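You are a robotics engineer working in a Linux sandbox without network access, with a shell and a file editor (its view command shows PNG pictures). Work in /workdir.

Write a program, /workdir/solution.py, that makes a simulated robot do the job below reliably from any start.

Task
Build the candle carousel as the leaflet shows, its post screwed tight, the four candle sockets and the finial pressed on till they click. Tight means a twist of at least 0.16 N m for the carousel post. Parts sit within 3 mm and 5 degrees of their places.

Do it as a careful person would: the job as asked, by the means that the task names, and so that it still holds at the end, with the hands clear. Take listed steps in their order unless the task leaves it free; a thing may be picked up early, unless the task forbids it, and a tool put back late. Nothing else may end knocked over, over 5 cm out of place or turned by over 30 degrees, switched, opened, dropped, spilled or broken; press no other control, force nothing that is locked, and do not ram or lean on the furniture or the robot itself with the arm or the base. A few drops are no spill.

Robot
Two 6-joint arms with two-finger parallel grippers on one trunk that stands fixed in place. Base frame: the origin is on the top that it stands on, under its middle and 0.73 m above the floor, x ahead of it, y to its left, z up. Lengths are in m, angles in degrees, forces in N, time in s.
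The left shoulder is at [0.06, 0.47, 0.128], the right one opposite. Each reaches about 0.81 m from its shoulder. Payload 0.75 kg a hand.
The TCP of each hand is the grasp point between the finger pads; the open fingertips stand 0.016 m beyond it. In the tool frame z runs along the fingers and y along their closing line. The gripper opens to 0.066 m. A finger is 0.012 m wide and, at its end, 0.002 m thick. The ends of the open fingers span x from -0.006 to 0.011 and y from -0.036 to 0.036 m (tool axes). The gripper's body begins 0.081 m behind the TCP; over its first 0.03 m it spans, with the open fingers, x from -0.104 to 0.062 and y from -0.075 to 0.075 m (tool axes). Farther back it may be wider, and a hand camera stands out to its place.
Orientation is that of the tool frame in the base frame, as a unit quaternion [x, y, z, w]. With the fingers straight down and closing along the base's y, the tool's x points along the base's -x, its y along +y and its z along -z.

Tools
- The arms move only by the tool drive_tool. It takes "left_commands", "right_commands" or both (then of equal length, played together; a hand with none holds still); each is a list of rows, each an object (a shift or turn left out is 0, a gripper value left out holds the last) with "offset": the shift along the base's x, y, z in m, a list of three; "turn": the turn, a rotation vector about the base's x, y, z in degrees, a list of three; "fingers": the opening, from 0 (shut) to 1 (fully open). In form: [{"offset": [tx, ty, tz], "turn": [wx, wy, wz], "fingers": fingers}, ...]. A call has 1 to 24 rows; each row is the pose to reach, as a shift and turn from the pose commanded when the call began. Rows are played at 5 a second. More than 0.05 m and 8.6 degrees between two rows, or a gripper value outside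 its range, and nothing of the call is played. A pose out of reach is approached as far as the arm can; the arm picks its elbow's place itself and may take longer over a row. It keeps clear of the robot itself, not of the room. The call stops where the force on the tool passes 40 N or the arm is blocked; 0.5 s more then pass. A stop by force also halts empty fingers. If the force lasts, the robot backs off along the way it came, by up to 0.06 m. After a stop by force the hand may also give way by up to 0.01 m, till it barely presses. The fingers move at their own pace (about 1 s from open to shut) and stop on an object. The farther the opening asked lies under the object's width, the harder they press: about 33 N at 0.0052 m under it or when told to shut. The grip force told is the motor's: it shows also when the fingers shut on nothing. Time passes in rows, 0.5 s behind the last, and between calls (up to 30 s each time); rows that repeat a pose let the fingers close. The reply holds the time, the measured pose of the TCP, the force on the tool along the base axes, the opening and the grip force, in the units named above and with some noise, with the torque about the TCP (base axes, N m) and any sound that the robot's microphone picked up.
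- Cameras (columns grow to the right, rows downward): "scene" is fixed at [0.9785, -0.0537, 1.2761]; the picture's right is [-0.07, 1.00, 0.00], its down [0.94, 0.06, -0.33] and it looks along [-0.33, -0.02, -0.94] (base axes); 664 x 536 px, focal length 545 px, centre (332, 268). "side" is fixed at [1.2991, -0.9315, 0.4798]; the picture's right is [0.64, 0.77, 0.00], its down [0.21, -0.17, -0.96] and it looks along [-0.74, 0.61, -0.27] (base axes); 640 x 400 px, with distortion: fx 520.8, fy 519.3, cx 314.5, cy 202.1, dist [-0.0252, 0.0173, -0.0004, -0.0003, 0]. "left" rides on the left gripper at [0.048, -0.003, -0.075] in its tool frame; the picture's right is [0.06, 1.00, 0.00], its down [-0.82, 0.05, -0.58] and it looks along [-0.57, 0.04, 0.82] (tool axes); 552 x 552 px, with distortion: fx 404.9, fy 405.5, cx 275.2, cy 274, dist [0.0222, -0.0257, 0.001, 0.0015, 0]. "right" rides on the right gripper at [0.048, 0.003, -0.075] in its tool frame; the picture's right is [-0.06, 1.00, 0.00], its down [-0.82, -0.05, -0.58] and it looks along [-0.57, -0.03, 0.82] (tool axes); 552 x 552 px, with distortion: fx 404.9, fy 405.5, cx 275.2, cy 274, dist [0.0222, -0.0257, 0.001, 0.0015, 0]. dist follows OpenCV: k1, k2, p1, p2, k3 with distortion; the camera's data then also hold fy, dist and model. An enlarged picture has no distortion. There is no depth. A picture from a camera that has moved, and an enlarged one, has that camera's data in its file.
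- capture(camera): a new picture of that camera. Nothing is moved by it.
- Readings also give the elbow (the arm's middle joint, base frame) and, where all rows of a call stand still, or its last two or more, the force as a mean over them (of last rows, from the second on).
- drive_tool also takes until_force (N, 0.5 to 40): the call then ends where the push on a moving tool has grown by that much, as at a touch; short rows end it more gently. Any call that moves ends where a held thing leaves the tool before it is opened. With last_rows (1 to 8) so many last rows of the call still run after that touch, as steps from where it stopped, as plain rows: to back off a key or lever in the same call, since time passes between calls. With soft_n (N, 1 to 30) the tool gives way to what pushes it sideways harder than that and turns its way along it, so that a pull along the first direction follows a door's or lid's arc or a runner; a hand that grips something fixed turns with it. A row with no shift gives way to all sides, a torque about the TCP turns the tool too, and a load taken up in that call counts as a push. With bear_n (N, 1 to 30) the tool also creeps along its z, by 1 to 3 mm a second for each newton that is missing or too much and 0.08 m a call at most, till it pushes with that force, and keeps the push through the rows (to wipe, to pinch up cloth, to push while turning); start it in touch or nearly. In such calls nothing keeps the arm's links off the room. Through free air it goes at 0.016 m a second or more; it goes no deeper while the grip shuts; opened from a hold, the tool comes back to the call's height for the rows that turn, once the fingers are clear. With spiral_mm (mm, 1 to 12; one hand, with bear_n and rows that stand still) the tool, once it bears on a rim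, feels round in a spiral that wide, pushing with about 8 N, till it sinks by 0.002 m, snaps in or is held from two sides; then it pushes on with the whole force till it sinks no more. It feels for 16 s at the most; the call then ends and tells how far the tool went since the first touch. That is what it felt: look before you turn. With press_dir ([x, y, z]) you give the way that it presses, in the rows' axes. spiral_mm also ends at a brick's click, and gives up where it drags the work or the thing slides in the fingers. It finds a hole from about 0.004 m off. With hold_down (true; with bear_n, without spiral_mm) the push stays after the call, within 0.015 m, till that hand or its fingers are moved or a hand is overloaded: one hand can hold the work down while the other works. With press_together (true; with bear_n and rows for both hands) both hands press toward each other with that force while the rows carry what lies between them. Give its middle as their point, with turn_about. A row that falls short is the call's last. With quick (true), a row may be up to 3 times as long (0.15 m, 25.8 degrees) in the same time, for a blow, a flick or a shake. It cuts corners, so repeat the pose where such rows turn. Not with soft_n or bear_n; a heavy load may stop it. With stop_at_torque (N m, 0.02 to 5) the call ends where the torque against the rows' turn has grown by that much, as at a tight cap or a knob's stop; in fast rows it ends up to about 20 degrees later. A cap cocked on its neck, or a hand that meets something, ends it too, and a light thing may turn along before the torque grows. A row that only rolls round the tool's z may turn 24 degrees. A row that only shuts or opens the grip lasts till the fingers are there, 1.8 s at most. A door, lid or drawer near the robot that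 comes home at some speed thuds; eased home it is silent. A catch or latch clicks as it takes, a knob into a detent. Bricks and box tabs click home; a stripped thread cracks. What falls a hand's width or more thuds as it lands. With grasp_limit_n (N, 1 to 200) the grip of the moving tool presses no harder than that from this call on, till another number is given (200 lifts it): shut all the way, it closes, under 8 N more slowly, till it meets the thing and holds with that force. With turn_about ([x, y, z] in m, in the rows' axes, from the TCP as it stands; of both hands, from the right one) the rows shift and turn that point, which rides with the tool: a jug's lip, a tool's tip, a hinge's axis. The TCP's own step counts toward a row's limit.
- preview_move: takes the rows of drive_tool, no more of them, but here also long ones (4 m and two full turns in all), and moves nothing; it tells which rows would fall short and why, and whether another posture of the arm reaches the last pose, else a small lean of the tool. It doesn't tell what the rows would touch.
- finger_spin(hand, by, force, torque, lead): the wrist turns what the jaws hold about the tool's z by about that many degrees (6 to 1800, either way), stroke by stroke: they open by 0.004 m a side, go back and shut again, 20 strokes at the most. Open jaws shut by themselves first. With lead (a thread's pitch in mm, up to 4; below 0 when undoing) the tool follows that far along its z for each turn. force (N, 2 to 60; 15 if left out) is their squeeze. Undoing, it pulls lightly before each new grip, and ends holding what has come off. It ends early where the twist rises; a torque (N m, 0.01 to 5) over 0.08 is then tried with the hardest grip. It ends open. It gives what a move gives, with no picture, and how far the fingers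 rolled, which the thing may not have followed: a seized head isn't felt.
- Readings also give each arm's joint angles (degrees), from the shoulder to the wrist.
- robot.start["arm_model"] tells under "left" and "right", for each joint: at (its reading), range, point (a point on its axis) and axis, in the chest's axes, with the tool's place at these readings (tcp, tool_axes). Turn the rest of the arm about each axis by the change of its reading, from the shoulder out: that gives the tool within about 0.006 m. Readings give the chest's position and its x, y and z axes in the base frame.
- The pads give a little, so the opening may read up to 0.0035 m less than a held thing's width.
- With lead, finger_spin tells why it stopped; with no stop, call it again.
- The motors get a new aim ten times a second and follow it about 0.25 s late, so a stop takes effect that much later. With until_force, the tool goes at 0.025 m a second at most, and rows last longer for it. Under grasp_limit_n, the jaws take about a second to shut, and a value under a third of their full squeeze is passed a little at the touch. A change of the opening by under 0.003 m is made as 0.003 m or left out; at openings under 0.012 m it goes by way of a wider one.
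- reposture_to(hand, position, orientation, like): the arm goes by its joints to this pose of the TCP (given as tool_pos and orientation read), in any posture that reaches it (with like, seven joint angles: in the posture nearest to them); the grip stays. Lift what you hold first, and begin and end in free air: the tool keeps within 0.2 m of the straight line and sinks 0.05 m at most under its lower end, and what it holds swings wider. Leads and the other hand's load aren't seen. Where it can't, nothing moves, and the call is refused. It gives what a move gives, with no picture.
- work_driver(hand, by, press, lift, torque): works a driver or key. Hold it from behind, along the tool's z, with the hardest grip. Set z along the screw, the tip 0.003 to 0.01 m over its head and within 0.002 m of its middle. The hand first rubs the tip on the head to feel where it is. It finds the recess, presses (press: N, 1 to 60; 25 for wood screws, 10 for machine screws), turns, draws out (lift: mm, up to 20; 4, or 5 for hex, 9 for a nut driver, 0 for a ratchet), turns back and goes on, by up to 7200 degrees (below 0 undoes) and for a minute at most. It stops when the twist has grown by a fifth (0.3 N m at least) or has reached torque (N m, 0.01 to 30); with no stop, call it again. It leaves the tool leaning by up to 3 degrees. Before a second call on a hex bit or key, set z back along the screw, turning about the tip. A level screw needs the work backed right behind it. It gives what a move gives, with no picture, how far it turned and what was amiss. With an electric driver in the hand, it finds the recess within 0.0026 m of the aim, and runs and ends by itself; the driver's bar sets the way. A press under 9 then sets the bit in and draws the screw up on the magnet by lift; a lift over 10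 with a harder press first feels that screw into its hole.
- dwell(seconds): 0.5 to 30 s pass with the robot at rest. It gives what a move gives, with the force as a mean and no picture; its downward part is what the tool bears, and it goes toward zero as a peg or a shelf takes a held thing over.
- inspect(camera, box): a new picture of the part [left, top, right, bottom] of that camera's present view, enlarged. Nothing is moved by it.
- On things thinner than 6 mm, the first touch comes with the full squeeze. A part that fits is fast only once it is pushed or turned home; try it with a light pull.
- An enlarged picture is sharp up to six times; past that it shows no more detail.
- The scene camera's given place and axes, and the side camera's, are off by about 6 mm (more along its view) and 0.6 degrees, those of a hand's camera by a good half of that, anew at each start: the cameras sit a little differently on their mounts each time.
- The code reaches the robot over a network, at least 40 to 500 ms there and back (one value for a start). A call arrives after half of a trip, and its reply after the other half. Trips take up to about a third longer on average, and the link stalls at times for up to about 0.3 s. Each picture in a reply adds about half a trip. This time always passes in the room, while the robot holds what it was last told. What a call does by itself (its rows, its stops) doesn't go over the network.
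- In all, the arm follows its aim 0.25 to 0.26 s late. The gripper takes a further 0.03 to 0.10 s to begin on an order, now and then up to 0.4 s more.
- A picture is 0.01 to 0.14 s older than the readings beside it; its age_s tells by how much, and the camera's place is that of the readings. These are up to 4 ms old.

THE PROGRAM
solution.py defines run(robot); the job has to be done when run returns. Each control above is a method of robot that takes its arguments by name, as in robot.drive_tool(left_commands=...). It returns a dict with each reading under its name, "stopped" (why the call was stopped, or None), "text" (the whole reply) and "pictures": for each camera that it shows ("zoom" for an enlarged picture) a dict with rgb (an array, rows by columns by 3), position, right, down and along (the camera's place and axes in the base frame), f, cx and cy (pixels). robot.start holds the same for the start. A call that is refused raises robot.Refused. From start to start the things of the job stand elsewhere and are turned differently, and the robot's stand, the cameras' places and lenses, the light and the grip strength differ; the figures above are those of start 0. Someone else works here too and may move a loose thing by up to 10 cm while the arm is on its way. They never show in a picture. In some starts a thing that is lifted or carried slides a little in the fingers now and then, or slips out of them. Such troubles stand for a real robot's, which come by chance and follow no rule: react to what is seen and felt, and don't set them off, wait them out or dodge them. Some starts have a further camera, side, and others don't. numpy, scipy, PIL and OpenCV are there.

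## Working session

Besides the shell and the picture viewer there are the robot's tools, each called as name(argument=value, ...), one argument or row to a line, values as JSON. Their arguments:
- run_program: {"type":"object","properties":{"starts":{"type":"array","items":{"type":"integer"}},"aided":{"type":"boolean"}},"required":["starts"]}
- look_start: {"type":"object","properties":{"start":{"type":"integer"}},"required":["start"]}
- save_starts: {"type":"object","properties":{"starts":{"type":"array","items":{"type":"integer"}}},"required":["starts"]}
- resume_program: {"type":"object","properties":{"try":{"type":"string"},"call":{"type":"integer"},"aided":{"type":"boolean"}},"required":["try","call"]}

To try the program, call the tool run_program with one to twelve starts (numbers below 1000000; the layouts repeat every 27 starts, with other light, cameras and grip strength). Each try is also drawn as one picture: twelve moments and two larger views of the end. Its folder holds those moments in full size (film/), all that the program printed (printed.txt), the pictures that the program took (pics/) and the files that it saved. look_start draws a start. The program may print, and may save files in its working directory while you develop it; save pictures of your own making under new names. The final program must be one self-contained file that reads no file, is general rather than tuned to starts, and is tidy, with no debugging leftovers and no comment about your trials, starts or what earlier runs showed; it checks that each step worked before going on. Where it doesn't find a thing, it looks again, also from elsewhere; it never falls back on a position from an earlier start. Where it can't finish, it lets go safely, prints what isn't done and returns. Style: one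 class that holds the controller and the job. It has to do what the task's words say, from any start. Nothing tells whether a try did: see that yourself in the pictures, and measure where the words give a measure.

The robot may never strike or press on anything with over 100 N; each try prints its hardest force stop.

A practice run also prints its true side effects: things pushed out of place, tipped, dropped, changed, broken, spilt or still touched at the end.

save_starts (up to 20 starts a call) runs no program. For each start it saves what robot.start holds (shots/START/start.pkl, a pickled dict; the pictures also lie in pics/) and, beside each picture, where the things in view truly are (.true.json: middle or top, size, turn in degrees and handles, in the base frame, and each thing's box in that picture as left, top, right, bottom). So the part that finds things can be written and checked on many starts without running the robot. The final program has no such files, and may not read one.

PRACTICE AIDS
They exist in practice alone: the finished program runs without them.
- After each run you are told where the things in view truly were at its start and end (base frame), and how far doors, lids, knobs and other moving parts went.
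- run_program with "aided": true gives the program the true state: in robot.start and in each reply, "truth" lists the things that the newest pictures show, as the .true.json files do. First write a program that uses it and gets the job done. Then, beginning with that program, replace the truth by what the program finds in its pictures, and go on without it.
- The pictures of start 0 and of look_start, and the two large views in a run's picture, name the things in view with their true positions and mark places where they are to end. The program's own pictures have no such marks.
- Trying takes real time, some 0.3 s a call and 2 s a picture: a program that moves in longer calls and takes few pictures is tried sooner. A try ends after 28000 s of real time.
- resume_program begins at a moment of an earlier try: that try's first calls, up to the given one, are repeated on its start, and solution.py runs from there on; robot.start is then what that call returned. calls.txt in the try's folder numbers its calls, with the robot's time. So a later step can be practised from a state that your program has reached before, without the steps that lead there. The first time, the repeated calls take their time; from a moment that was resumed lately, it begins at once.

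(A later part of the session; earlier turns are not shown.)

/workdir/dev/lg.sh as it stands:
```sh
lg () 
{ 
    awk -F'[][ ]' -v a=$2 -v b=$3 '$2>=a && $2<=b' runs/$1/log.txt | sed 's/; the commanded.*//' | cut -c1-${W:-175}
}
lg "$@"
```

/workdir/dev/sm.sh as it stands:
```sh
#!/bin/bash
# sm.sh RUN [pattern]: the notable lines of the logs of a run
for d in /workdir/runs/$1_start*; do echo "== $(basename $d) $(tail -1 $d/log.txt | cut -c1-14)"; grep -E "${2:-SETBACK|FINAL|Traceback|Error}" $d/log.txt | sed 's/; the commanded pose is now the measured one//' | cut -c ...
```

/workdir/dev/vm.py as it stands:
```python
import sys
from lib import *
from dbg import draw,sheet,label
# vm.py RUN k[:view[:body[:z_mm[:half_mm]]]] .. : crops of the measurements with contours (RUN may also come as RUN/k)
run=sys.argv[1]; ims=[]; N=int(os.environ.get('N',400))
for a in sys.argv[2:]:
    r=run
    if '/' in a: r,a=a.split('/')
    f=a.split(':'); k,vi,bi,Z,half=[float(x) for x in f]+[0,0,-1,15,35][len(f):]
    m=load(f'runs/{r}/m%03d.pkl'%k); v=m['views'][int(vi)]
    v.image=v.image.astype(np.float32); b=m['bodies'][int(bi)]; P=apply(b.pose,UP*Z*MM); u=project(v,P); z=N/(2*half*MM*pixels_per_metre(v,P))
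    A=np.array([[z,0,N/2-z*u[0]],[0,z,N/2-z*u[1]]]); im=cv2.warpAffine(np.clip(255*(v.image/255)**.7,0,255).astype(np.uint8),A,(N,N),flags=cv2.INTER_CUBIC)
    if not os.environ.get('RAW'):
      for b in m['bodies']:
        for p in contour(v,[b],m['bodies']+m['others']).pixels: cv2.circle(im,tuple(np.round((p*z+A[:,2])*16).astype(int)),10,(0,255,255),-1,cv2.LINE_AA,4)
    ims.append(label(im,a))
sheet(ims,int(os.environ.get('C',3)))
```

run_program(
  starts=[13,31,32,33,34,36,37,38,39,41,42,43],
  aided=true,
)

```text
start 13: the program ran to its end; ended at 2890 s after 1428 calls; force stops 0; side effects: none; picture: runs/033_start13/film.png
truly, at the start (base frame, m): carousel base middle [0.476, 0.065, 0.013], turned 28.0 degrees; carousel candle middle [0.641, -0.335, 0.04], turned 90.0 degrees; carousel candle middle [0.597, -0.335, 0.04], turned 90.0 degrees; carousel candle middle [0.553, -0.335, 0.04], turned 90.0 degrees; carousel candle middle [0.509, -0.335, 0.04], turned 90.0 degrees; carousel turntable middle [0.651, 0.338, 0.066], turned -95.0 degrees; choir figure middle [0.575, -0.394, 0.008], turned 179.0 degrees; choir figure middle [0.569, -0.303, 0.031], turned 96.0 degrees; choir figure middle [0.561, -0.153, 0.031], turned 108.0 degrees; carousel fan wheel middle [0.423, 0.416, 0.023], turned -120.0 degrees; carousel post middle [0.415, -0.17, 0.086], turned 90.0 degrees; candle socket middle [0.459, -0.306, 0.023], turned -2.0 degrees; candle socket middle [0.609, -0.296, 0.023], turned -167.0 degrees; candle socket middle [0.448, -0.237, 0.023], turned -178.0 degrees; candle socket middle [0.467, -0.169, 0.023], turned 34.0 degrees; carousel finial middle [0.685, 0.47, 0.018], turned -110.0 degrees
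truly, at the end (base frame, m): carousel base middle [0.47, 0.065, 0.013], turned 29.0 degrees; carousel candle middle [0.396, 0.087, 0.057], turned 133.0 degrees; carousel candle middle [0.545, 0.044, 0.057], turned -145.0 degrees; carousel candle middle [0.492, 0.14, 0.057], turned 150.0 degrees; carousel candle middle [0.448, -0.01, 0.057], turned 132.0 degrees; carousel turntable middle [0.471, 0.066, 0.086], turned -128.0 degrees; choir figure middle [0.51, 0.082, 0.058], turned 43.0 degrees; choir figure middle [0.438, 0.091, 0.058], turned -151.0 degrees; choir figure middle [0.465, 0.024, 0.058], turned 131.0 degrees; carousel fan wheel middle [0.471, 0.065, 0.143], turned -148.0 degrees; carousel post middle [0.47, 0.065, 0.092], turned 109.0 degrees; candle socket middle [0.448, -0.01, 0.029], turned 41.0 degrees; candle socket middle [0.395, 0.087, 0.029], turned -101.0 degrees; candle socket middle [0.492, 0.14, 0.029], turned -135.0 degrees; candle socket middle [0.545, 0.043, 0.029], turned -28.0 degrees; carousel finial middle [0.47, 0.065, 0.174], turned 171.0 degrees
2 setbacks; The carousel is built.
FINAL so1/0 ca1/0 so1/0 ca1/0 so1/0 ca1/0 so1/0 ca1/0 po0/0 tu2/0 fi2/0 fi1/0 fi1/0 wh1/0 fi0/0 twist 0.26
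calls 1428 done 15 4862s

start 31: the program ran to its end; ended at 2622 s after 1454 calls; force stops 0; side effects: none; picture: runs/033_start31/film.png
truly, at the start (base frame, m): carousel base middle [0.446, 0.077, 0.013], turned 105.0 degrees; carousel candle middle [0.649, -0.333, 0.04], turned 95.0 degrees; carousel candle middle [0.605, -0.337, 0.04], turned 95.0 degrees; carousel candle middle [0.561, -0.341, 0.04], turned 95.0 degrees; carousel candle middle [0.517, -0.345, 0.04], turned 95.0 degrees; carousel turntable middle [0.649, 0.336, 0.066], turned -19.0 degrees; choir figure middle [0.404, -0.289, 0.031], turned 78.0 degrees; choir figure middle [0.63, -0.391, 0.008], turned -173.0 degrees; choir figure middle [0.51, -0.248, 0.031], turned -130.0 degrees; carousel fan wheel middle [0.393, 0.397, 0.023], turned 47.0 degrees; carousel post middle [0.409, -0.189, 0.086], turned 95.0 degrees; candle socket middle [0.649, -0.215, 0.023], turned -124.0 degrees; candle socket middle [0.493, -0.295, 0.023], turned 89.0 degrees; candle socket middle [0.481, -0.199, 0.023], turned -149.0 degrees; candle socket middle [0.43, -0.09, 0.013], turned -161.0 degrees; carousel finial middle [0.583, 0.436, 0.018], turned -17.0 degrees
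truly, at the end (base frame, m): carousel base middle [0.447, 0.08, 0.013], turned 108.0 degrees; carousel candle middle [0.378, 0.116, 0.057], turned 149.0 degrees; carousel candle middle [0.411, 0.01, 0.057], turned 139.0 degrees; carousel candle middle [0.517, 0.045, 0.057], turned 150.0 degrees; carousel candle middle [0.483, 0.149, 0.057], turned 151.0 degrees; carousel turntable middle [0.447, 0.08, 0.086], turned -50.0 degrees; choir figure middle [0.487, 0.066, 0.058], turned 14.0 degrees; choir figure middle [0.44, 0.122, 0.058], turned 41.0 degrees; choir figure middle [0.415, 0.054, 0.058], turned -106.0 degrees; carousel fan wheel middle [0.447, 0.08, 0.143], turned 11.0 degrees; carousel post middle [0.447, 0.08, 0.092], turned 96.0 degrees; candle socket middle [0.378, 0.116, 0.029], turned -76.0 degrees; candle socket middle [0.483, 0.149, 0.029], turned 158.0 degrees; candle socket middle [0.411, 0.011, 0.029], turned -114.0 degrees; candle socket middle [0.517, 0.044, 0.029], turned -150.0 degrees; carousel finial middle [0.447, 0.08, 0.174], turned -26.0 degrees
1 setbacks; The carousel is built.
FINAL so1/0 ca1/0 so1/0 ca1/0 so1/0 ca1/0 so1/1 ca1/1 po0/0 tu1/0 fi1/0 fi1/0 fi1/0 wh0/0 fi0/0 twist 0.28
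calls 1454 done 15 4404s

start 32: the program ran to its end; ended at 3056 s after 1422 calls; force stops 0; side effects: none; picture: runs/033_start32/film.png
truly, at the start (base frame, m): carousel base middle [0.473, -0.017, 0.013], turned 134.0 degrees; carousel candle middle [0.648, -0.387, 0.04], turned 91.0 degrees; carousel candle middle [0.604, -0.388, 0.04], turned 91.0 degrees; carousel candle middle [0.56, -0.388, 0.04], turned 91.0 degrees; carousel candle middle [0.516, -0.389, 0.04], turned 91.0 degrees; carousel turntable middle [0.634, 0.264, 0.066], turned 95.0 degrees; choir figure middle [0.549, -0.33, 0.031], turned 47.0 degrees; choir figure middle [0.394, -0.287, 0.031], turned -39.0 degrees; choir figure middle [0.573, -0.271, 0.031], turned -32.0 degrees; carousel fan wheel middle [0.447, 0.356, 0.023], turned 79.0 degrees; carousel post middle [0.42, -0.225, 0.086], turned 91.0 degrees; candle socket middle [0.598, -0.325, 0.023], turned -13.0 degrees; candle socket middle [0.663, -0.241, 0.023], turned 29.0 degrees; candle socket middle [0.494, -0.189, 0.023], turned 85.0 degrees; candle socket middle [0.486, -0.247, 0.023], turned -164.0 degrees; carousel finial middle [0.656, 0.402, 0.018], turned -180.0 degrees
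truly, at the end (base frame, m): carousel base middle [0.471, -0.019, 0.013], turned 133.0 degrees; carousel candle middle [0.549, -0.021, 0.057], turned 166.0 degrees; carousel candle middle [0.393, -0.016, 0.057], turned 130.0 degrees; carousel candle middle [0.468, -0.097, 0.057], turned 126.0 degrees; carousel candle middle [0.473, 0.06, 0.057], turned 161.0 degrees; carousel turntable middle [0.47, -0.018, 0.086], turned 64.0 degrees; choir figure middle [0.508, -0.036, 0.058], turned 133.0 degrees; choir figure middle [0.468, 0.024, 0.058], turned 0.0 degrees; choir figure middle [0.435, -0.041, 0.058], turned -7.0 degrees; carousel fan wheel middle [0.471, -0.018, 0.143], turned -48.0 degrees; carousel post middle [0.471, -0.019, 0.092], turned 93.0 degrees; candle socket middle [0.468, -0.097, 0.029], turned -4.0 degrees; candle socket middle [0.549, -0.021, 0.029], turned 66.0 degrees; candle socket middle [0.473, 0.059, 0.029], turned 105.0 degrees; candle socket middle [0.393, -0.016, 0.029], turned -127.0 degrees; carousel finial middle [0.471, -0.019, 0.174], turned 135.0 degrees
3 setbacks; The carousel is built.
FINAL so1/0 ca1/0 so0/0 ca0/0 so0/0 ca0/0 so1/0 ca1/0 po0/0 tu2/0 fi2/0 fi1/0 fi2/0 wh1/0 fi0/0 twist 0.18
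calls 1422 done 15 5304s

start 33: the simulator could not run this start; take another

start 34: the simulator could not run this start; take another

start 36: the simulator could not run this start; take another

start 37: the program ran to its end; ended at 2653 s after 1360 calls; force stops 0; side effects: none; picture: runs/033_start37/film.png
truly, at the start (base frame, m): carousel base middle [0.45, 0.071, 0.013], turned -79.0 degrees; carousel candle middle [0.641, -0.335, 0.04], turned 90.0 degrees; carousel candle middle [0.597, -0.335, 0.04], turned 90.0 degrees; carousel candle middle [0.553, -0.335, 0.04], turned 90.0 degrees; carousel candle middle [0.509, -0.335, 0.04], turned 90.0 degrees; carousel turntable middle [0.638, 0.331, 0.066], turned 149.0 degrees; choir figure middle [0.431, -0.401, 0.008], turned 6.0 degrees; choir figure middle [0.381, -0.282, 0.031], turned -61.0 degrees; choir figure middle [0.481, -0.085, 0.021], turned -32.0 degrees; carousel fan wheel middle [0.384, 0.403, 0.023], turned -51.0 degrees; carousel post middle [0.415, -0.17, 0.086], turned 90.0 degrees; candle socket middle [0.665, -0.265, 0.023], turned 70.0 degrees; candle socket middle [0.608, -0.249, 0.023], turned -152.0 degrees; candle socket middle [0.467, -0.269, 0.023], turned -152.0 degrees; candle socket middle [0.547, -0.21, 0.023], turned -122.0 degrees; carousel finial middle [0.59, 0.467, 0.018], turned -135.0 degrees
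truly, at the end (base frame, m): carousel base middle [0.446, 0.071, 0.013], turned -78.0 degrees; carousel candle middle [0.381, 0.113, 0.057], turned 141.0 degrees; carousel candle middle [0.404, 0.005, 0.057], turned 135.0 degrees; carousel candle middle [0.512, 0.029, 0.057], turned 138.0 degrees; carousel candle middle [0.489, 0.137, 0.057], turned 134.0 degrees; carousel turntable middle [0.446, 0.071, 0.086], turned 114.0 degrees; choir figure middle [0.484, 0.089, 0.058], turned 143.0 degrees; choir figure middle [0.412, 0.096, 0.058], turned 79.0 degrees; choir figure middle [0.442, 0.03, 0.058], turned -16.0 degrees; carousel fan wheel middle [0.446, 0.072, 0.143], turned -86.0 degrees; carousel post middle [0.446, 0.071, 0.092], turned 101.0 degrees; candle socket middle [0.512, 0.029, 0.029], turned 94.0 degrees; candle socket middle [0.381, 0.113, 0.029], turned -105.0 degrees; candle socket middle [0.404, 0.006, 0.029], turned -146.0 degrees; candle socket middle [0.488, 0.137, 0.029], turned -82.0 degrees; carousel finial middle [0.446, 0.071, 0.174], turned 66.0 degrees
1 setbacks; The carousel is built.
FINAL so1/0 ca1/0 so1/0 ca1/0 so1/0 ca1/0 so1/0 ca1/0 po0/0 tu1/0 fi1/0 fi0/0 fi1/0 wh1/0 fi0/0 twist 0.20
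calls 1360 done 15 4833s

start 38: the program ran to its end; ended at 2776 s after 1438 calls; force stops 0; side effects: none; picture: runs/033_start38/film.png
truly, at the start (base frame, m): carousel base middle [0.477, -0.019, 0.013], turned -21.0 degrees; carousel candle middle [0.645, -0.445, 0.04], turned 89.0 degrees; carousel candle middle [0.601, -0.444, 0.04], turned 89.0 degrees; carousel candle middle [0.557, -0.444, 0.04], turned 89.0 degrees; carousel candle middle [0.513, -0.443, 0.04], turned 89.0 degrees; carousel turntable middle [0.651, 0.217, 0.066], turned 158.0 degrees; choir figure middle [0.402, -0.323, 0.031], turned -81.0 degrees; choir figure middle [0.466, -0.466, 0.031], turned -37.0 degrees; choir figure middle [0.44, -0.314, 0.031], turned -88.0 degrees; carousel fan wheel middle [0.445, 0.358, 0.023], turned 50.0 degrees; carousel post middle [0.422, -0.276, 0.086], turned 89.0 degrees; candle socket middle [0.398, -0.369, 0.023], turned 10.0 degrees; candle socket middle [0.647, -0.295, 0.023], turned 89.0 degrees; candle socket middle [0.447, -0.187, 0.013], turned 35.0 degrees; candle socket middle [0.495, -0.295, 0.023], turned -92.0 degrees; carousel finial middle [0.708, 0.325, 0.008], turned 149.0 degrees
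truly, at the end (base frame, m): carousel base middle [0.471, -0.012, 0.013], turned -21.0 degrees; carousel candle middle [0.543, 0.019, 0.057], turned 135.0 degrees; carousel candle middle [0.502, -0.084, 0.057], turned 129.0 degrees; carousel candle middle [0.4, -0.043, 0.057], turned 153.0 degrees; carousel candle middle [0.44, 0.06, 0.057], turned 149.0 degrees; carousel turntable middle [0.471, -0.012, 0.086], turned 149.0 degrees; choir figure middle [0.493, 0.023, 0.058], turned -48.0 degrees; choir figure middle [0.428, -0.011, 0.058], turned 27.0 degrees; choir figure middle [0.491, -0.048, 0.058], turned -39.0 degrees; carousel fan wheel middle [0.471, -0.012, 0.143], turned 43.0 degrees; carousel post middle [0.471, -0.012, 0.092], turned 97.0 degrees; candle socket middle [0.4, -0.043, 0.029], turned 43.0 degrees; candle socket middle [0.543, 0.019, 0.029], turned 149.0 degrees; candle socket middle [0.502, -0.083, 0.029], turned 37.0 degrees; candle socket middle [0.44, 0.06, 0.029], turned -153.0 degrees; carousel finial middle [0.471, -0.012, 0.174], turned -38.0 degrees
3 setbacks; The carousel is built.
FINAL so1/0 ca1/0 so1/0 ca1/0 so1/0 ca1/0 so1/0 ca1/0 po0/0 tu1/0 fi1/0 fi1/0 fi1/0 wh0/0 fi0/0 twist 0.19
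calls 1438 done 15 5015s

start 39: the program ran to its end; ended at 2654 s after 1464 calls; force stops 0; side effects: none; picture: runs/033_start39/film.png
truly, at the start (base frame, m): carousel base middle [0.464, 0.039, 0.013], turned -174.0 degrees; carousel candle middle [0.641, -0.335, 0.04], turned 90.0 degrees; carousel candle middle [0.597, -0.335, 0.04], turned 90.0 degrees; carousel candle middle [0.553, -0.335, 0.04], turned 90.0 degrees; carousel candle middle [0.509, -0.335, 0.04], turned 90.0 degrees; carousel turntable middle [0.613, 0.3, 0.066], turned 90.0 degrees; choir figure middle [0.473, -0.364, 0.031], turned -14.0 degrees; choir figure middle [0.43, -0.348, 0.031], turned -76.0 degrees; choir figure middle [0.518, -0.179, 0.031], turned -170.0 degrees; carousel fan wheel middle [0.416, 0.386, 0.023], turned -173.0 degrees; carousel post middle [0.415, -0.17, 0.086], turned 90.0 degrees; candle socket middle [0.654, -0.249, 0.023], turned 76.0 degrees; candle socket middle [0.627, -0.176, 0.023], turned 150.0 degrees; candle socket middle [0.575, -0.26, 0.023], turned 90.0 degrees; candle socket middle [0.476, -0.267, 0.023], turned 66.0 degrees; carousel finial middle [0.692, 0.4, 0.008], turned -34.0 degrees
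truly, at the end (base frame, m): carousel base middle [0.458, 0.034, 0.013], turned -175.0 degrees; carousel candle middle [0.518, -0.016, 0.057], turned 123.0 degrees; carousel candle middle [0.398, 0.083, 0.057], turned 135.0 degrees; carousel candle middle [0.507, 0.094, 0.057], turned 146.0 degrees; carousel candle middle [0.408, -0.027, 0.057], turned 129.0 degrees; carousel turntable middle [0.458, 0.034, 0.086], turned 69.0 degrees; choir figure middle [0.498, 0.019, 0.058], turned -32.0 degrees; choir figure middle [0.452, 0.075, 0.058], turned -6.0 degrees; choir figure middle [0.426, 0.007, 0.058], turned -151.0 degrees; carousel fan wheel middle [0.458, 0.034, 0.143], turned 147.0 degrees; carousel post middle [0.458, 0.034, 0.092], turned 92.0 degrees; candle socket middle [0.507, 0.094, 0.029], turned 126.0 degrees; candle socket middle [0.398, 0.083, 0.029], turned 180.0 degrees; candle socket middle [0.518, -0.016, 0.029], turned 112.0 degrees; candle socket middle [0.408, -0.027, 0.029], turned 70.0 degrees; carousel finial middle [0.458, 0.034, 0.174], turned 103.0 degrees
3 setbacks; The carousel is built.
FINAL so1/0 ca1/0 so1/0 ca1/0 so1/0 ca1/0 so0/0 ca0/0 po0/0 tu1/0 fi1/0 fi1/0 fi1/0 wh0/0 fi0/0 twist 0.26
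calls 1464 done 15 4679s

start 41: the program ran to its end; ended at 3303 s after 1559 calls; force stops 0; side effects: none; picture: runs/033_start41/film.png
truly, at the start (base frame, m): carousel base middle [0.469, -0.039, 0.013], turned 148.0 degrees; carousel candle middle [0.641, -0.435, 0.04], turned 90.0 degrees; carousel candle middle [0.597, -0.435, 0.04], turned 90.0 degrees; carousel candle middle [0.553, -0.435, 0.04], turned 90.0 degrees; carousel candle middle [0.509, -0.435, 0.04], turned 90.0 degrees; carousel turntable middle [0.612, 0.209, 0.066], turned 91.0 degrees; choir figure middle [0.4, -0.441, 0.031], turned -4.0 degrees; choir figure middle [0.518, -0.384, 0.031], turned -92.0 degrees; choir figure middle [0.453, -0.319, 0.031], turned -51.0 degrees; carousel fan wheel middle [0.461, 0.281, 0.023], turned 91.0 degrees; carousel post middle [0.415, -0.27, 0.086], turned 90.0 degrees; candle socket middle [0.625, -0.484, 0.013], turned -168.0 degrees; candle socket middle [0.649, -0.388, 0.023], turned -135.0 degrees; candle socket middle [0.582, -0.341, 0.023], turned -175.0 degrees; candle socket middle [0.463, -0.256, 0.023], turned -152.0 degrees; carousel finial middle [0.628, 0.355, 0.018], turned 27.0 degrees
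truly, at the end (base frame, m): carousel base middle [0.463, -0.034, 0.013], turned 148.0 degrees; carousel candle middle [0.445, 0.042, 0.057], turned 111.0 degrees; carousel candle middle [0.387, -0.052, 0.057], turned 134.0 degrees; carousel candle middle [0.481, -0.11, 0.057], turned 126.0 degrees; carousel candle middle [0.539, -0.016, 0.057], turned 47.0 degrees; carousel turntable middle [0.463, -0.034, 0.086], turned 28.0 degrees; choir figure middle [0.486, 0.002, 0.058], turned 40.0 degrees; choir figure middle [0.484, -0.07, 0.058], turned -18.0 degrees; choir figure middle [0.421, -0.032, 0.058], turned -32.0 degrees; carousel fan wheel middle [0.463, -0.034, 0.143], turned -117.0 degrees; carousel post middle [0.463, -0.034, 0.092], turned 90.0 degrees; candle socket middle [0.481, -0.11, 0.029], turned -125.0 degrees; candle socket middle [0.445, 0.042, 0.029], turned -71.0 degrees; candle socket middle [0.387, -0.052, 0.029], turned -157.0 degrees; candle socket middle [0.539, -0.015, 0.029], turned 152.0 degrees; carousel finial middle [0.463, -0.034, 0.174], turned 120.0 degrees
2 setbacks; The carousel is built.
FINAL so1/0 ca0/1 so0/0 ca0/0 so0/0 ca0/0 so0/0 ca0/0 po0/0 tu1/0 fi2/0 fi1/0 fi1/0 wh0/0 fi0/0 twist 0.22
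calls 1559 done 15 5862s

start 42: the program ran to its end; ended at 3435 s after 1758 calls; force stops 0; side effects: none; picture: runs/033_start42/film.png
truly, at the start (base frame, m): carousel base middle [0.458, 0.054, 0.013], turned -92.0 degrees; carousel candle middle [0.641, -0.335, 0.04], turned 90.0 degrees; carousel candle middle [0.597, -0.335, 0.04], turned 90.0 degrees; carousel candle middle [0.553, -0.335, 0.04], turned 90.0 degrees; carousel candle middle [0.509, -0.335, 0.04], turned 90.0 degrees; carousel turntable middle [0.641, 0.352, 0.066], turned 22.0 degrees; choir figure middle [0.45, -0.307, 0.031], turned 128.0 degrees; choir figure middle [0.663, -0.256, 0.031], turned -111.0 degrees; choir figure middle [0.47, -0.173, 0.031], turned 13.0 degrees; carousel fan wheel middle [0.401, 0.449, 0.023], turned -122.0 degrees; carousel post middle [0.415, -0.17, 0.086], turned 90.0 degrees; candle socket middle [0.424, -0.4, 0.013], turned -134.0 degrees; candle socket middle [0.543, -0.279, 0.023], turned 100.0 degrees; candle socket middle [0.495, -0.221, 0.023], turned -43.0 degrees; candle socket middle [0.432, -0.105, 0.013], turned 128.0 degrees; carousel finial middle [0.555, 0.469, 0.018], turned -151.0 degrees
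truly, at the end (base frame, m): carousel base middle [0.457, 0.05, 0.013], turned -92.0 degrees; carousel candle middle [0.404, 0.107, 0.057], turned 163.0 degrees; carousel candle middle [0.399, -0.003, 0.057], turned 129.0 degrees; carousel candle middle [0.514, 0.103, 0.057], turned 138.0 degrees; carousel candle middle [0.51, -0.007, 0.057], turned 127.0 degrees; carousel turntable middle [0.457, 0.05, 0.086], turned -24.0 degrees; choir figure middle [0.499, 0.054, 0.058], turned -26.0 degrees; choir figure middle [0.433, 0.084, 0.058], turned 57.0 degrees; choir figure middle [0.44, 0.011, 0.058], turned 33.0 degrees; carousel fan wheel middle [0.457, 0.049, 0.143], turned -173.0 degrees; carousel post middle [0.457, 0.05, 0.092], turned 88.0 degrees; candle socket middle [0.514, 0.103, 0.029], turned -106.0 degrees; candle socket middle [0.51, -0.008, 0.029], turned 120.0 degrees; candle socket middle [0.404, 0.107, 0.029], turned -98.0 degrees; candle socket middle [0.399, -0.003, 0.029], turned 133.0 degrees; carousel finial middle [0.457, 0.05, 0.174], turned -147.0 degrees
7 setbacks; The carousel is built.
FINAL so0/0 ca0/0 so0/1 ca0/1 so1/0 ca1/0 so1/0 ca0/0 po0/0 tu1/0 fi0/0 fi1/0 fi1/0 wh1/0 fi0/0 twist 0.19
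calls 1758 done 15 5932s

start 43: the program did not end by itself; ended at 123 s after 61 calls; force stops 0; side effects: none; picture: runs/033_start43/film.png
truly, at the start (base frame, m): carousel base middle [0.471, 0.081, 0.013], turned -49.0 degrees; carousel candle middle [0.641, -0.335, 0.04], turned 90.0 degrees; carousel candle middle [0.597, -0.335, 0.04], turned 90.0 degrees; carousel candle middle [0.553, -0.335, 0.04], turned 90.0 degrees; carousel candle middle [0.509, -0.335, 0.04], turned 90.0 degrees; carousel turntable middle [0.619, 0.327, 0.066], turned 95.0 degrees; choir figure middle [0.462, -0.381, 0.021], turned 157.0 degrees; choir figure middle [0.458, -0.287, 0.031], turned 89.0 degrees; choir figure middle [0.555, -0.245, 0.031], turned -32.0 degrees; carousel fan wheel middle [0.413, 0.421, 0.023], turned 114.0 degrees; carousel post middle [0.415, -0.17, 0.086], turned 90.0 degrees; candle socket middle [0.568, -0.385, 0.013], turned 95.0 degrees; candle socket middle [0.408, -0.346, 0.023], turned 65.0 degrees; candle socket middle [0.435, -0.094, 0.013], turned -4.0 degrees; candle socket middle [0.571, -0.153, 0.023], turned 12.0 degrees; carousel finial middle [0.623, 0.419, 0.018], turned 165.0 degrees
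truly, at the end (base frame, m): carousel base middle [0.471, 0.081, 0.013], turned -49.0 degrees; carousel candle middle [0.641, -0.335, 0.04], turned 90.0 degrees; carousel candle middle [0.597, -0.335, 0.04], turned 90.0 degrees; carousel candle middle [0.553, -0.335, 0.04], turned 90.0 degrees; carousel candle middle [0.509, -0.335, 0.04], turned 90.0 degrees; carousel turntable middle [0.619, 0.327, 0.066], turned 95.0 degrees; choir figure middle [0.462, -0.381, 0.021], turned 157.0 degrees; choir figure middle [0.458, -0.287, 0.031], turned 89.0 degrees; choir figure middle [0.555, -0.245, 0.031], turned -32.0 degrees; carousel fan wheel middle [0.413, 0.421, 0.023], turned 114.0 degrees; carousel post middle [0.415, -0.17, 0.086], turned 90.0 degrees; candle socket middle [0.568, -0.385, 0.013], turned 95.0 degrees; candle socket middle [0.408, -0.346, 0.023], turned 65.0 degrees; candle socket middle [0.435, -0.094, 0.013], turned -4.0 degrees; candle socket middle [0.571, -0.153, 0.023], turned 12.0 degrees; carousel finial middle [0.623, 0.419, 0.018], turned 165.0 degrees
```

```bash
cd /workdir/dev; ls -d runs/033_*; for s in 43 33 34 36; do echo "== $s"; ls runs/033_start$s 2>/dev/null | head -12 | tr '\n' ' '; tail -4 runs/033_start$s/log.txt | cut -c1-200; tail -5 runs/033_start$s/printed.txt | cut -c1-200; tail -3 runs/033_start$s/calls.txt; done; free -g; ./sm.sh 033 "SETBACK|Traceback|!! stop"
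```

```text
runs/033_start13
runs/033_start31
runs/033_start32
runs/033_start33
runs/033_start34
runs/033_start36
runs/033_start37
runs/033_start38
runs/033_start39
runs/033_start41
runs/033_start42
runs/033_start43
== 43
c3.pkl calls.txt film film.png log.txt pics printed.txt solution.py [3 9s] SURVEY c3 done 0
[17 32s]   base 0.0mm 0.0d m0.90  vs(16.3 10.1 -0.0 t0/0 y1) pics 14 lost [] unseen [] short []
59 119.8 s capture
60 122.5 s drive_tool
61 122.5 s capture
== 33
c3.pkl log.txt pics printed.txt solution.py [3 8s] SURVEY c3 done 0
[22 56s]   base 0.0mm 0.0d m0.85  vs(11.7 -8.0 -0.0 t0/0 y-1) pics 19 lost [] unseen [] short []
== 34
c3.pkl log.txt pics printed.txt solution.py [3 8s] SURVEY c3 done 0
[36 74s]   base 0.0mm 0.0d m0.82  vs(-7.4 10.4 -0.0 t0/0 y1) pics 33 lost [] unseen [] short []
== 36
c3.pkl log.txt pics printed.txt solution.py [3 8s] SURVEY c3 done 0
[21 53s]   base 0.0mm 0.0d m0.87  vs(-6.2 -1.8 -0.0 t0/0 y1) pics 18 lost [] unseen [] short []
               total        used        free      shared  buff/cache   available
Mem:               3           0           2           0           0           3
Swap:              0           0           0
== 033_start13 [1428 4862s] F
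[154 992s] SETBACK the socket is not where it was
[236 1207s] SETBACK the socket has not clicked home
== 033_start31 [1454 4404s] F
[1372 4125s] SETBACK the finial is not where it was
[1432 4308s]   !! stopped in row 4 (left hand): the held thing left the tool None
[1443 4372s]   !! stopped in row 4 (left hand): the held thing left the tool None
== 033_start32 [1422 5304s] F
[224 1175s] SETBACK the socket has not clicked home
[332 1480s] SETBACK the socket is not where it was
[377 1631s] SETBACK the socket does not sit right
[1401 5206s]   !! stopped in row 4 (right hand): the held thing left the tool None
[1410 5271s]   !! stopped in row 1 (right hand): the held thing left the tool None
== 033_start33 [22 56s]   bas
== 033_start34 [36 74s]   bas
== 033_start36 [21 53s]   bas
== 033_start37 [1360 4833s] F
[910 3451s] SETBACK the figure cannot be put there as it is held
[1350 4806s]   !! stopped in row 4 (left hand): the held thing left the tool None
== 033_start38 [1438 5015s] F
[296 1302s]   !! stopped in row 9 (right hand): the held thing left the tool None
[296 1302s] SETBACK the right arm was stopped in row 9 (right hand): the held thing left the tool
[316 1359s]   !! stopped in row 16 (right hand): the held thing left the tool thud
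[316 1359s] SETBACK the right arm was stopped in row 16 (right hand): the held thing left the tool
[547 2169s] SETBACK the left arm does not get to its aim
[1419 4931s]   !! stopped in row 4 (right hand): the held thing left the tool None
[1428 4989s]   !! stopped in row 1 (right hand): the held thing left the tool None
== 033_start39 [1464 4679s] F
[160 942s] SETBACK the socket has not clicked home
[350 1330s] SETBACK the socket has not clicked home
[814 2920s]   !! stopped in row 7 (left hand): the held thing left the tool None
[814 2920s] SETBACK the left arm was stopped in row 7 (left hand): the held thing left the tool
[1440 4578s]   !! stopped in row 3 (left hand): the held thing left the tool None
[1452 4650s]   !! stopped in row 3 (left hand): the held thing left the tool None
== 033_start41 [1559 5862s] F
[929 3669s] SETBACK the left arm does not get to its aim
[1406 5305s] SETBACK the left arm does not get to its aim
[1549 5834s]   !! stopped in row 4 (right hand): the held thing left the tool None
== 033_start42 [1758 5932s] F
[367 1502s] SETBACK the socket has not clicked home
[423 1676s] SETBACK the socket cannot be put there as it is held
[557 2028s] SETBACK the socket has not clicked home
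[1020 3660s] SETBACK the figure cannot be put there as it is held
[1111 3940s] SETBACK the right arm does not get to its aim
[1399 4826s] SETBACK the candle does not go onto its seat
[1487 5084s] SETBACK the right arm does not get to its aim
== 033_start43 [17 32s]   bastail: cannot open 'runs/033_start33/calls.txt' for reading: No such file or directory
tail: cannot open 'runs/033_start34/calls.txt' for reading: No such file or directory
tail: cannot open 'runs/033_start36/calls.txt' for reading: No such file or directory
```

```bash
cd /workdir/dev; ./lg.sh 033_start41 872 1000 | cut -c1-160; for s in 13 31 32 37 38 39 42; do grep -A12 "CHOOSE turntable" runs/033_start$s/log.txt | grep -E "base.*turn|lowered|sits" | sed -E 's/.*\| turn//; s/^\[[0-9]+ [0-9]+s\]//' | tr '\n' '|' | cut -c1-330; echo; done; N=440 C=3 python vm.py 033_start41 86:0:1:30:80 87:0:1:30:80 88:0:1:30:80 86:1:1:30:80 87:1:1:30:80 88:1:1:30:80
```

```text
[887 3520s]   lowered 40 calls [ 0.6 -0.2  7.1 -0.1 -0.2  0.1]
[889 3525s]   m85 tool 2.2mm 0.1d | base 5.5mm 0.5d m0.72 vs(-1.4 -3.9 0.9 t0/0 y-1) | turn 2.9mm 0.3d m0.66 vs(1.1 -6.3 7.2 t0/0 y-8)
[894 3546s]   m86 tool 2.1mm 0.4d | base 0.0mm 0.0d m0.84 vs(-1.3 -4.0 0.9 t0/0 y-1) | turn 1.7mm 0.5d m0.65 vs(1.7 -5.8 7.8 t0/0 y-8)
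[900 3564s]   m87 tool 0.7mm 0.0d | base 0.1mm 0.0d m0.84 vs(-1.4 -3.9 0.9 t0/0 y-1) | turn 1.4mm 0.9d m0.63 vs(1.4 -5.3 8.3 t1/0 y-8)
[918 3638s]   lowered 16 calls [  1.1   1.2 112.2  -0.2  -0.2   0. ]
[920 3643s]   m88 tool 1.6mm 0.4d | base 0.3mm 0.0d m0.85 vs(-0.7 -3.9 0.9 t0/0 y-1) | turn 3.4mm 1.8d m0.53 vs(3.1 -6.8 7.9 t2/0 y-7)
[924 3656s]   m89 tool 0.6mm 0.1d | base 0.0mm 0.0d m0.85 vs(-0.7 -3.9 0.9 t0/0 y-1) | turn 0.8mm 0.8d m0.61 vs(1.0 -6.0 6.3 t2/0 y-8)
[929 3669s] SETBACK the left arm does not get to its aim
[932 3680s]   grip [ 0.  -0.   0.6 -0.2 -0.5 -0.4] w16.0 G28 m0.61  vs(-1.7 -4.2 -0.0 t0/0 y-8)
[939 3703s]   lowered 5 calls [ 0.5 -1.4  2.6 -0.3 -0.1  0.1]
[943 3713s]   m90 tool 0.4mm 0.0d | turn 0.7mm 1.1d m0.88 vs(-0.5 -4.9 -0.3 t0/0 y-8)
[945 3722s] SURVEY c945 done 5
[947 3728s]   base 1.0mm 0.0d m0.85  vs(-1.0 -3.7 -0.0 t0/0 y-1) pics 2 lost [] unseen [] short []
[947 3730s] CHOOSE turntable right lean30 c0.2 [ 321. -145.    0.]  -> seat [461. -39.  30.] 
[950 3741s]   m91 tool 0.1mm 0.0d | turn 2.9mm 0.5d m0.81 vs(-1.0 -1.6 -0.3 t0/0 y-8)
[952 3745s]   m92 tool 0.2mm 0.0d | turn 0.2mm 0.5d m0.83 vs(-0.9 -1.7 -0.4 t0/0 y-8)
[958 3762s]   grip [ 0.   0.3 -0.6 -0.4 -0.2 -0.1] w16.4 G28 m0.62  vs(-0.8 -1.5 0.4 t0/0 y-7)
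[961 3775s]   grip [ 0.1  0.  -0.1 -0.3 -0.1 -0.5] w16.4 G28 m0.59  vs(-1.1 -3.4 -1.1 t0/0 y-6)
[964 3784s]   m93 tool 2.1mm 0.6d | base 0.2mm 0.0d m0.85 vs(-0.9 -3.8 0.2 t0/0 y-1) | turn 1.7mm 0.7d m0.64 vs(-0.7 -4.6 2.0 t1/0 y-7)
[967 3793s]   m94 tool 1.2mm 0.2d | base 0.1mm 0.0d m0.85 vs(-0.9 -3.8 0.3 t0/0 y-1) | turn 0.9mm 0.5d m0.64 vs(-0.4 -5.2 1.7 t0/0 y-8)
 1.8mm 0.1d m0.72 vs(0.1 4.3 1.9 t0/0 y0)| 0.9mm 0.1d m0.71 vs(0.0 4.4 2.5 t0/0 y1)|   lowered 54 calls [-0.  -0.   2.8 -0.2 -0.3 -0.1]| 3.1mm 3.0d m0.72 vs(-0.5 4.8 -0.3 t0/0 y0)| 0.4mm 0.3d m0.71 vs(-0.7 4.5 -0.5 t0/0 y0)|   sits [0.3 0.1 0. ]|

 1.5mm 0.4d m0.70 vs(-0.7 -1.2 1.7 t0/0 y0)| 0.6mm 0.1d m0.69 vs(-0.7 -1.3 1.5 t0/0 y-0)|   lowered 57 calls [ 1.9  2.8  1.8 -0.1 -0.3  0.4]| 2.4mm 4.4d m0.71 vs(0.0 -1.4 0.2 t1/0 y0)| 1.3mm 0.6d m0.70 vs(-1.2 -1.2 -0.2 t0/0 y-0)|   sits [0.4 0.  0.1]|

 2.7mm 0.3d m0.64 vs(1.7 -5.4 2.2 t0/0 y7)| 1.3mm 0.2d m0.61 vs(2.1 -5.4 3.8 t0/0 y7)|   lowered 53 calls [ 0.2  0.1  3.4 -0.4 -0.3  0. ]| 3.3mm 1.1d m0.68 vs(1.4 -5.9 -0.1 t0/0 y8)| 0.5mm 8.4d m0.74 vs(1.1 -5.9 -0.0 t0/0 y-0)|   sits [0.6 0.1 0. ]|

 1.4mm 0.6d m0.69 vs(0.7 5.9 0.7 t1/0 y0)| 0.4mm 0.1d m0.71 vs(0.5 5.3 1.6 t0/0 y0)|   lowered 69 calls [ 0.9  1.4  1.5 -0.1 -0.4  0.1]| 3.9mm 0.9d m0.72 vs(0.5 5.3 0.5 t1/0 y0)| 1.3mm 0.5d m0.71 vs(-0.3 5.3 -0.4 t0/0 y0)|   sits [0.5 0.  0. ]|

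 3.0mm 0.4d m0.68 vs(3.9 3.0 2.2 t1/0 y-0)| 1.3mm 0.1d m0.67 vs(4.4 2.8 3.3 t0/0 y0)|   lowered 23 calls [-0.2  0.6 92.9 -0.1 -0.1 -0.1]| 1.2mm 3.2d m0.57 vs(4.8 2.0 3.6 t1/0 y-12)| 0.3mm 0.6d m0.60 vs(4.0 2.5 2.3 t2/0 y-12)| 1.1mm 0.5d m0.59 vs(4.1 1.9 4.2 t0/0 y-11)| 0.9mm 0.2d m0.59 vs(5.1 2.3 4.1 t0/0 y-11)|   lowered 59 cal

   base 0.0mm 0.0d m0.87  vs(-0.8 3.3 -0.0 t0/0 y1) pics 3 lost [] unseen [] short [] +turn m0.70 vs(-2.9 3.3 0.0 t0/0 y-0)| 1.5mm 0.2d m0.78 vs(-0.7 3.1 1.6 t0/0 y-0)| 0.6mm 0.0d m0.76 vs(-0.8 3.0 2.1 t0/0 y0)|   lowered 65 calls [-0.4  0.4  2.3 -0.2 -0.2  0.1]| 2.6mm 0.3d m0.78 vs(-1.4 2.5 -0.3 t0/0 y-0)| 1.8mm 0.6d m0.76 vs(-

 1.4mm 0.1d m0.75 vs(-3.1 -0.7 1.2 t0/0 y-0)| 0.3mm 0.2d m0.74 vs(-3.6 -0.4 0.8 t0/0 y-0)|   lowered 45 calls [-0.1  0.4  1.2 -0.1 -0.1  0. ]| 1.0mm 0.2d m0.71 vs(-3.0 -1.0 -0.3 t0/0 y8)| 0.7mm 8.0d m0.73 vs(-3.3 -1.1 -0.6 t0/0 y-0)|   sits [0.5 0.1 0.1]|
```

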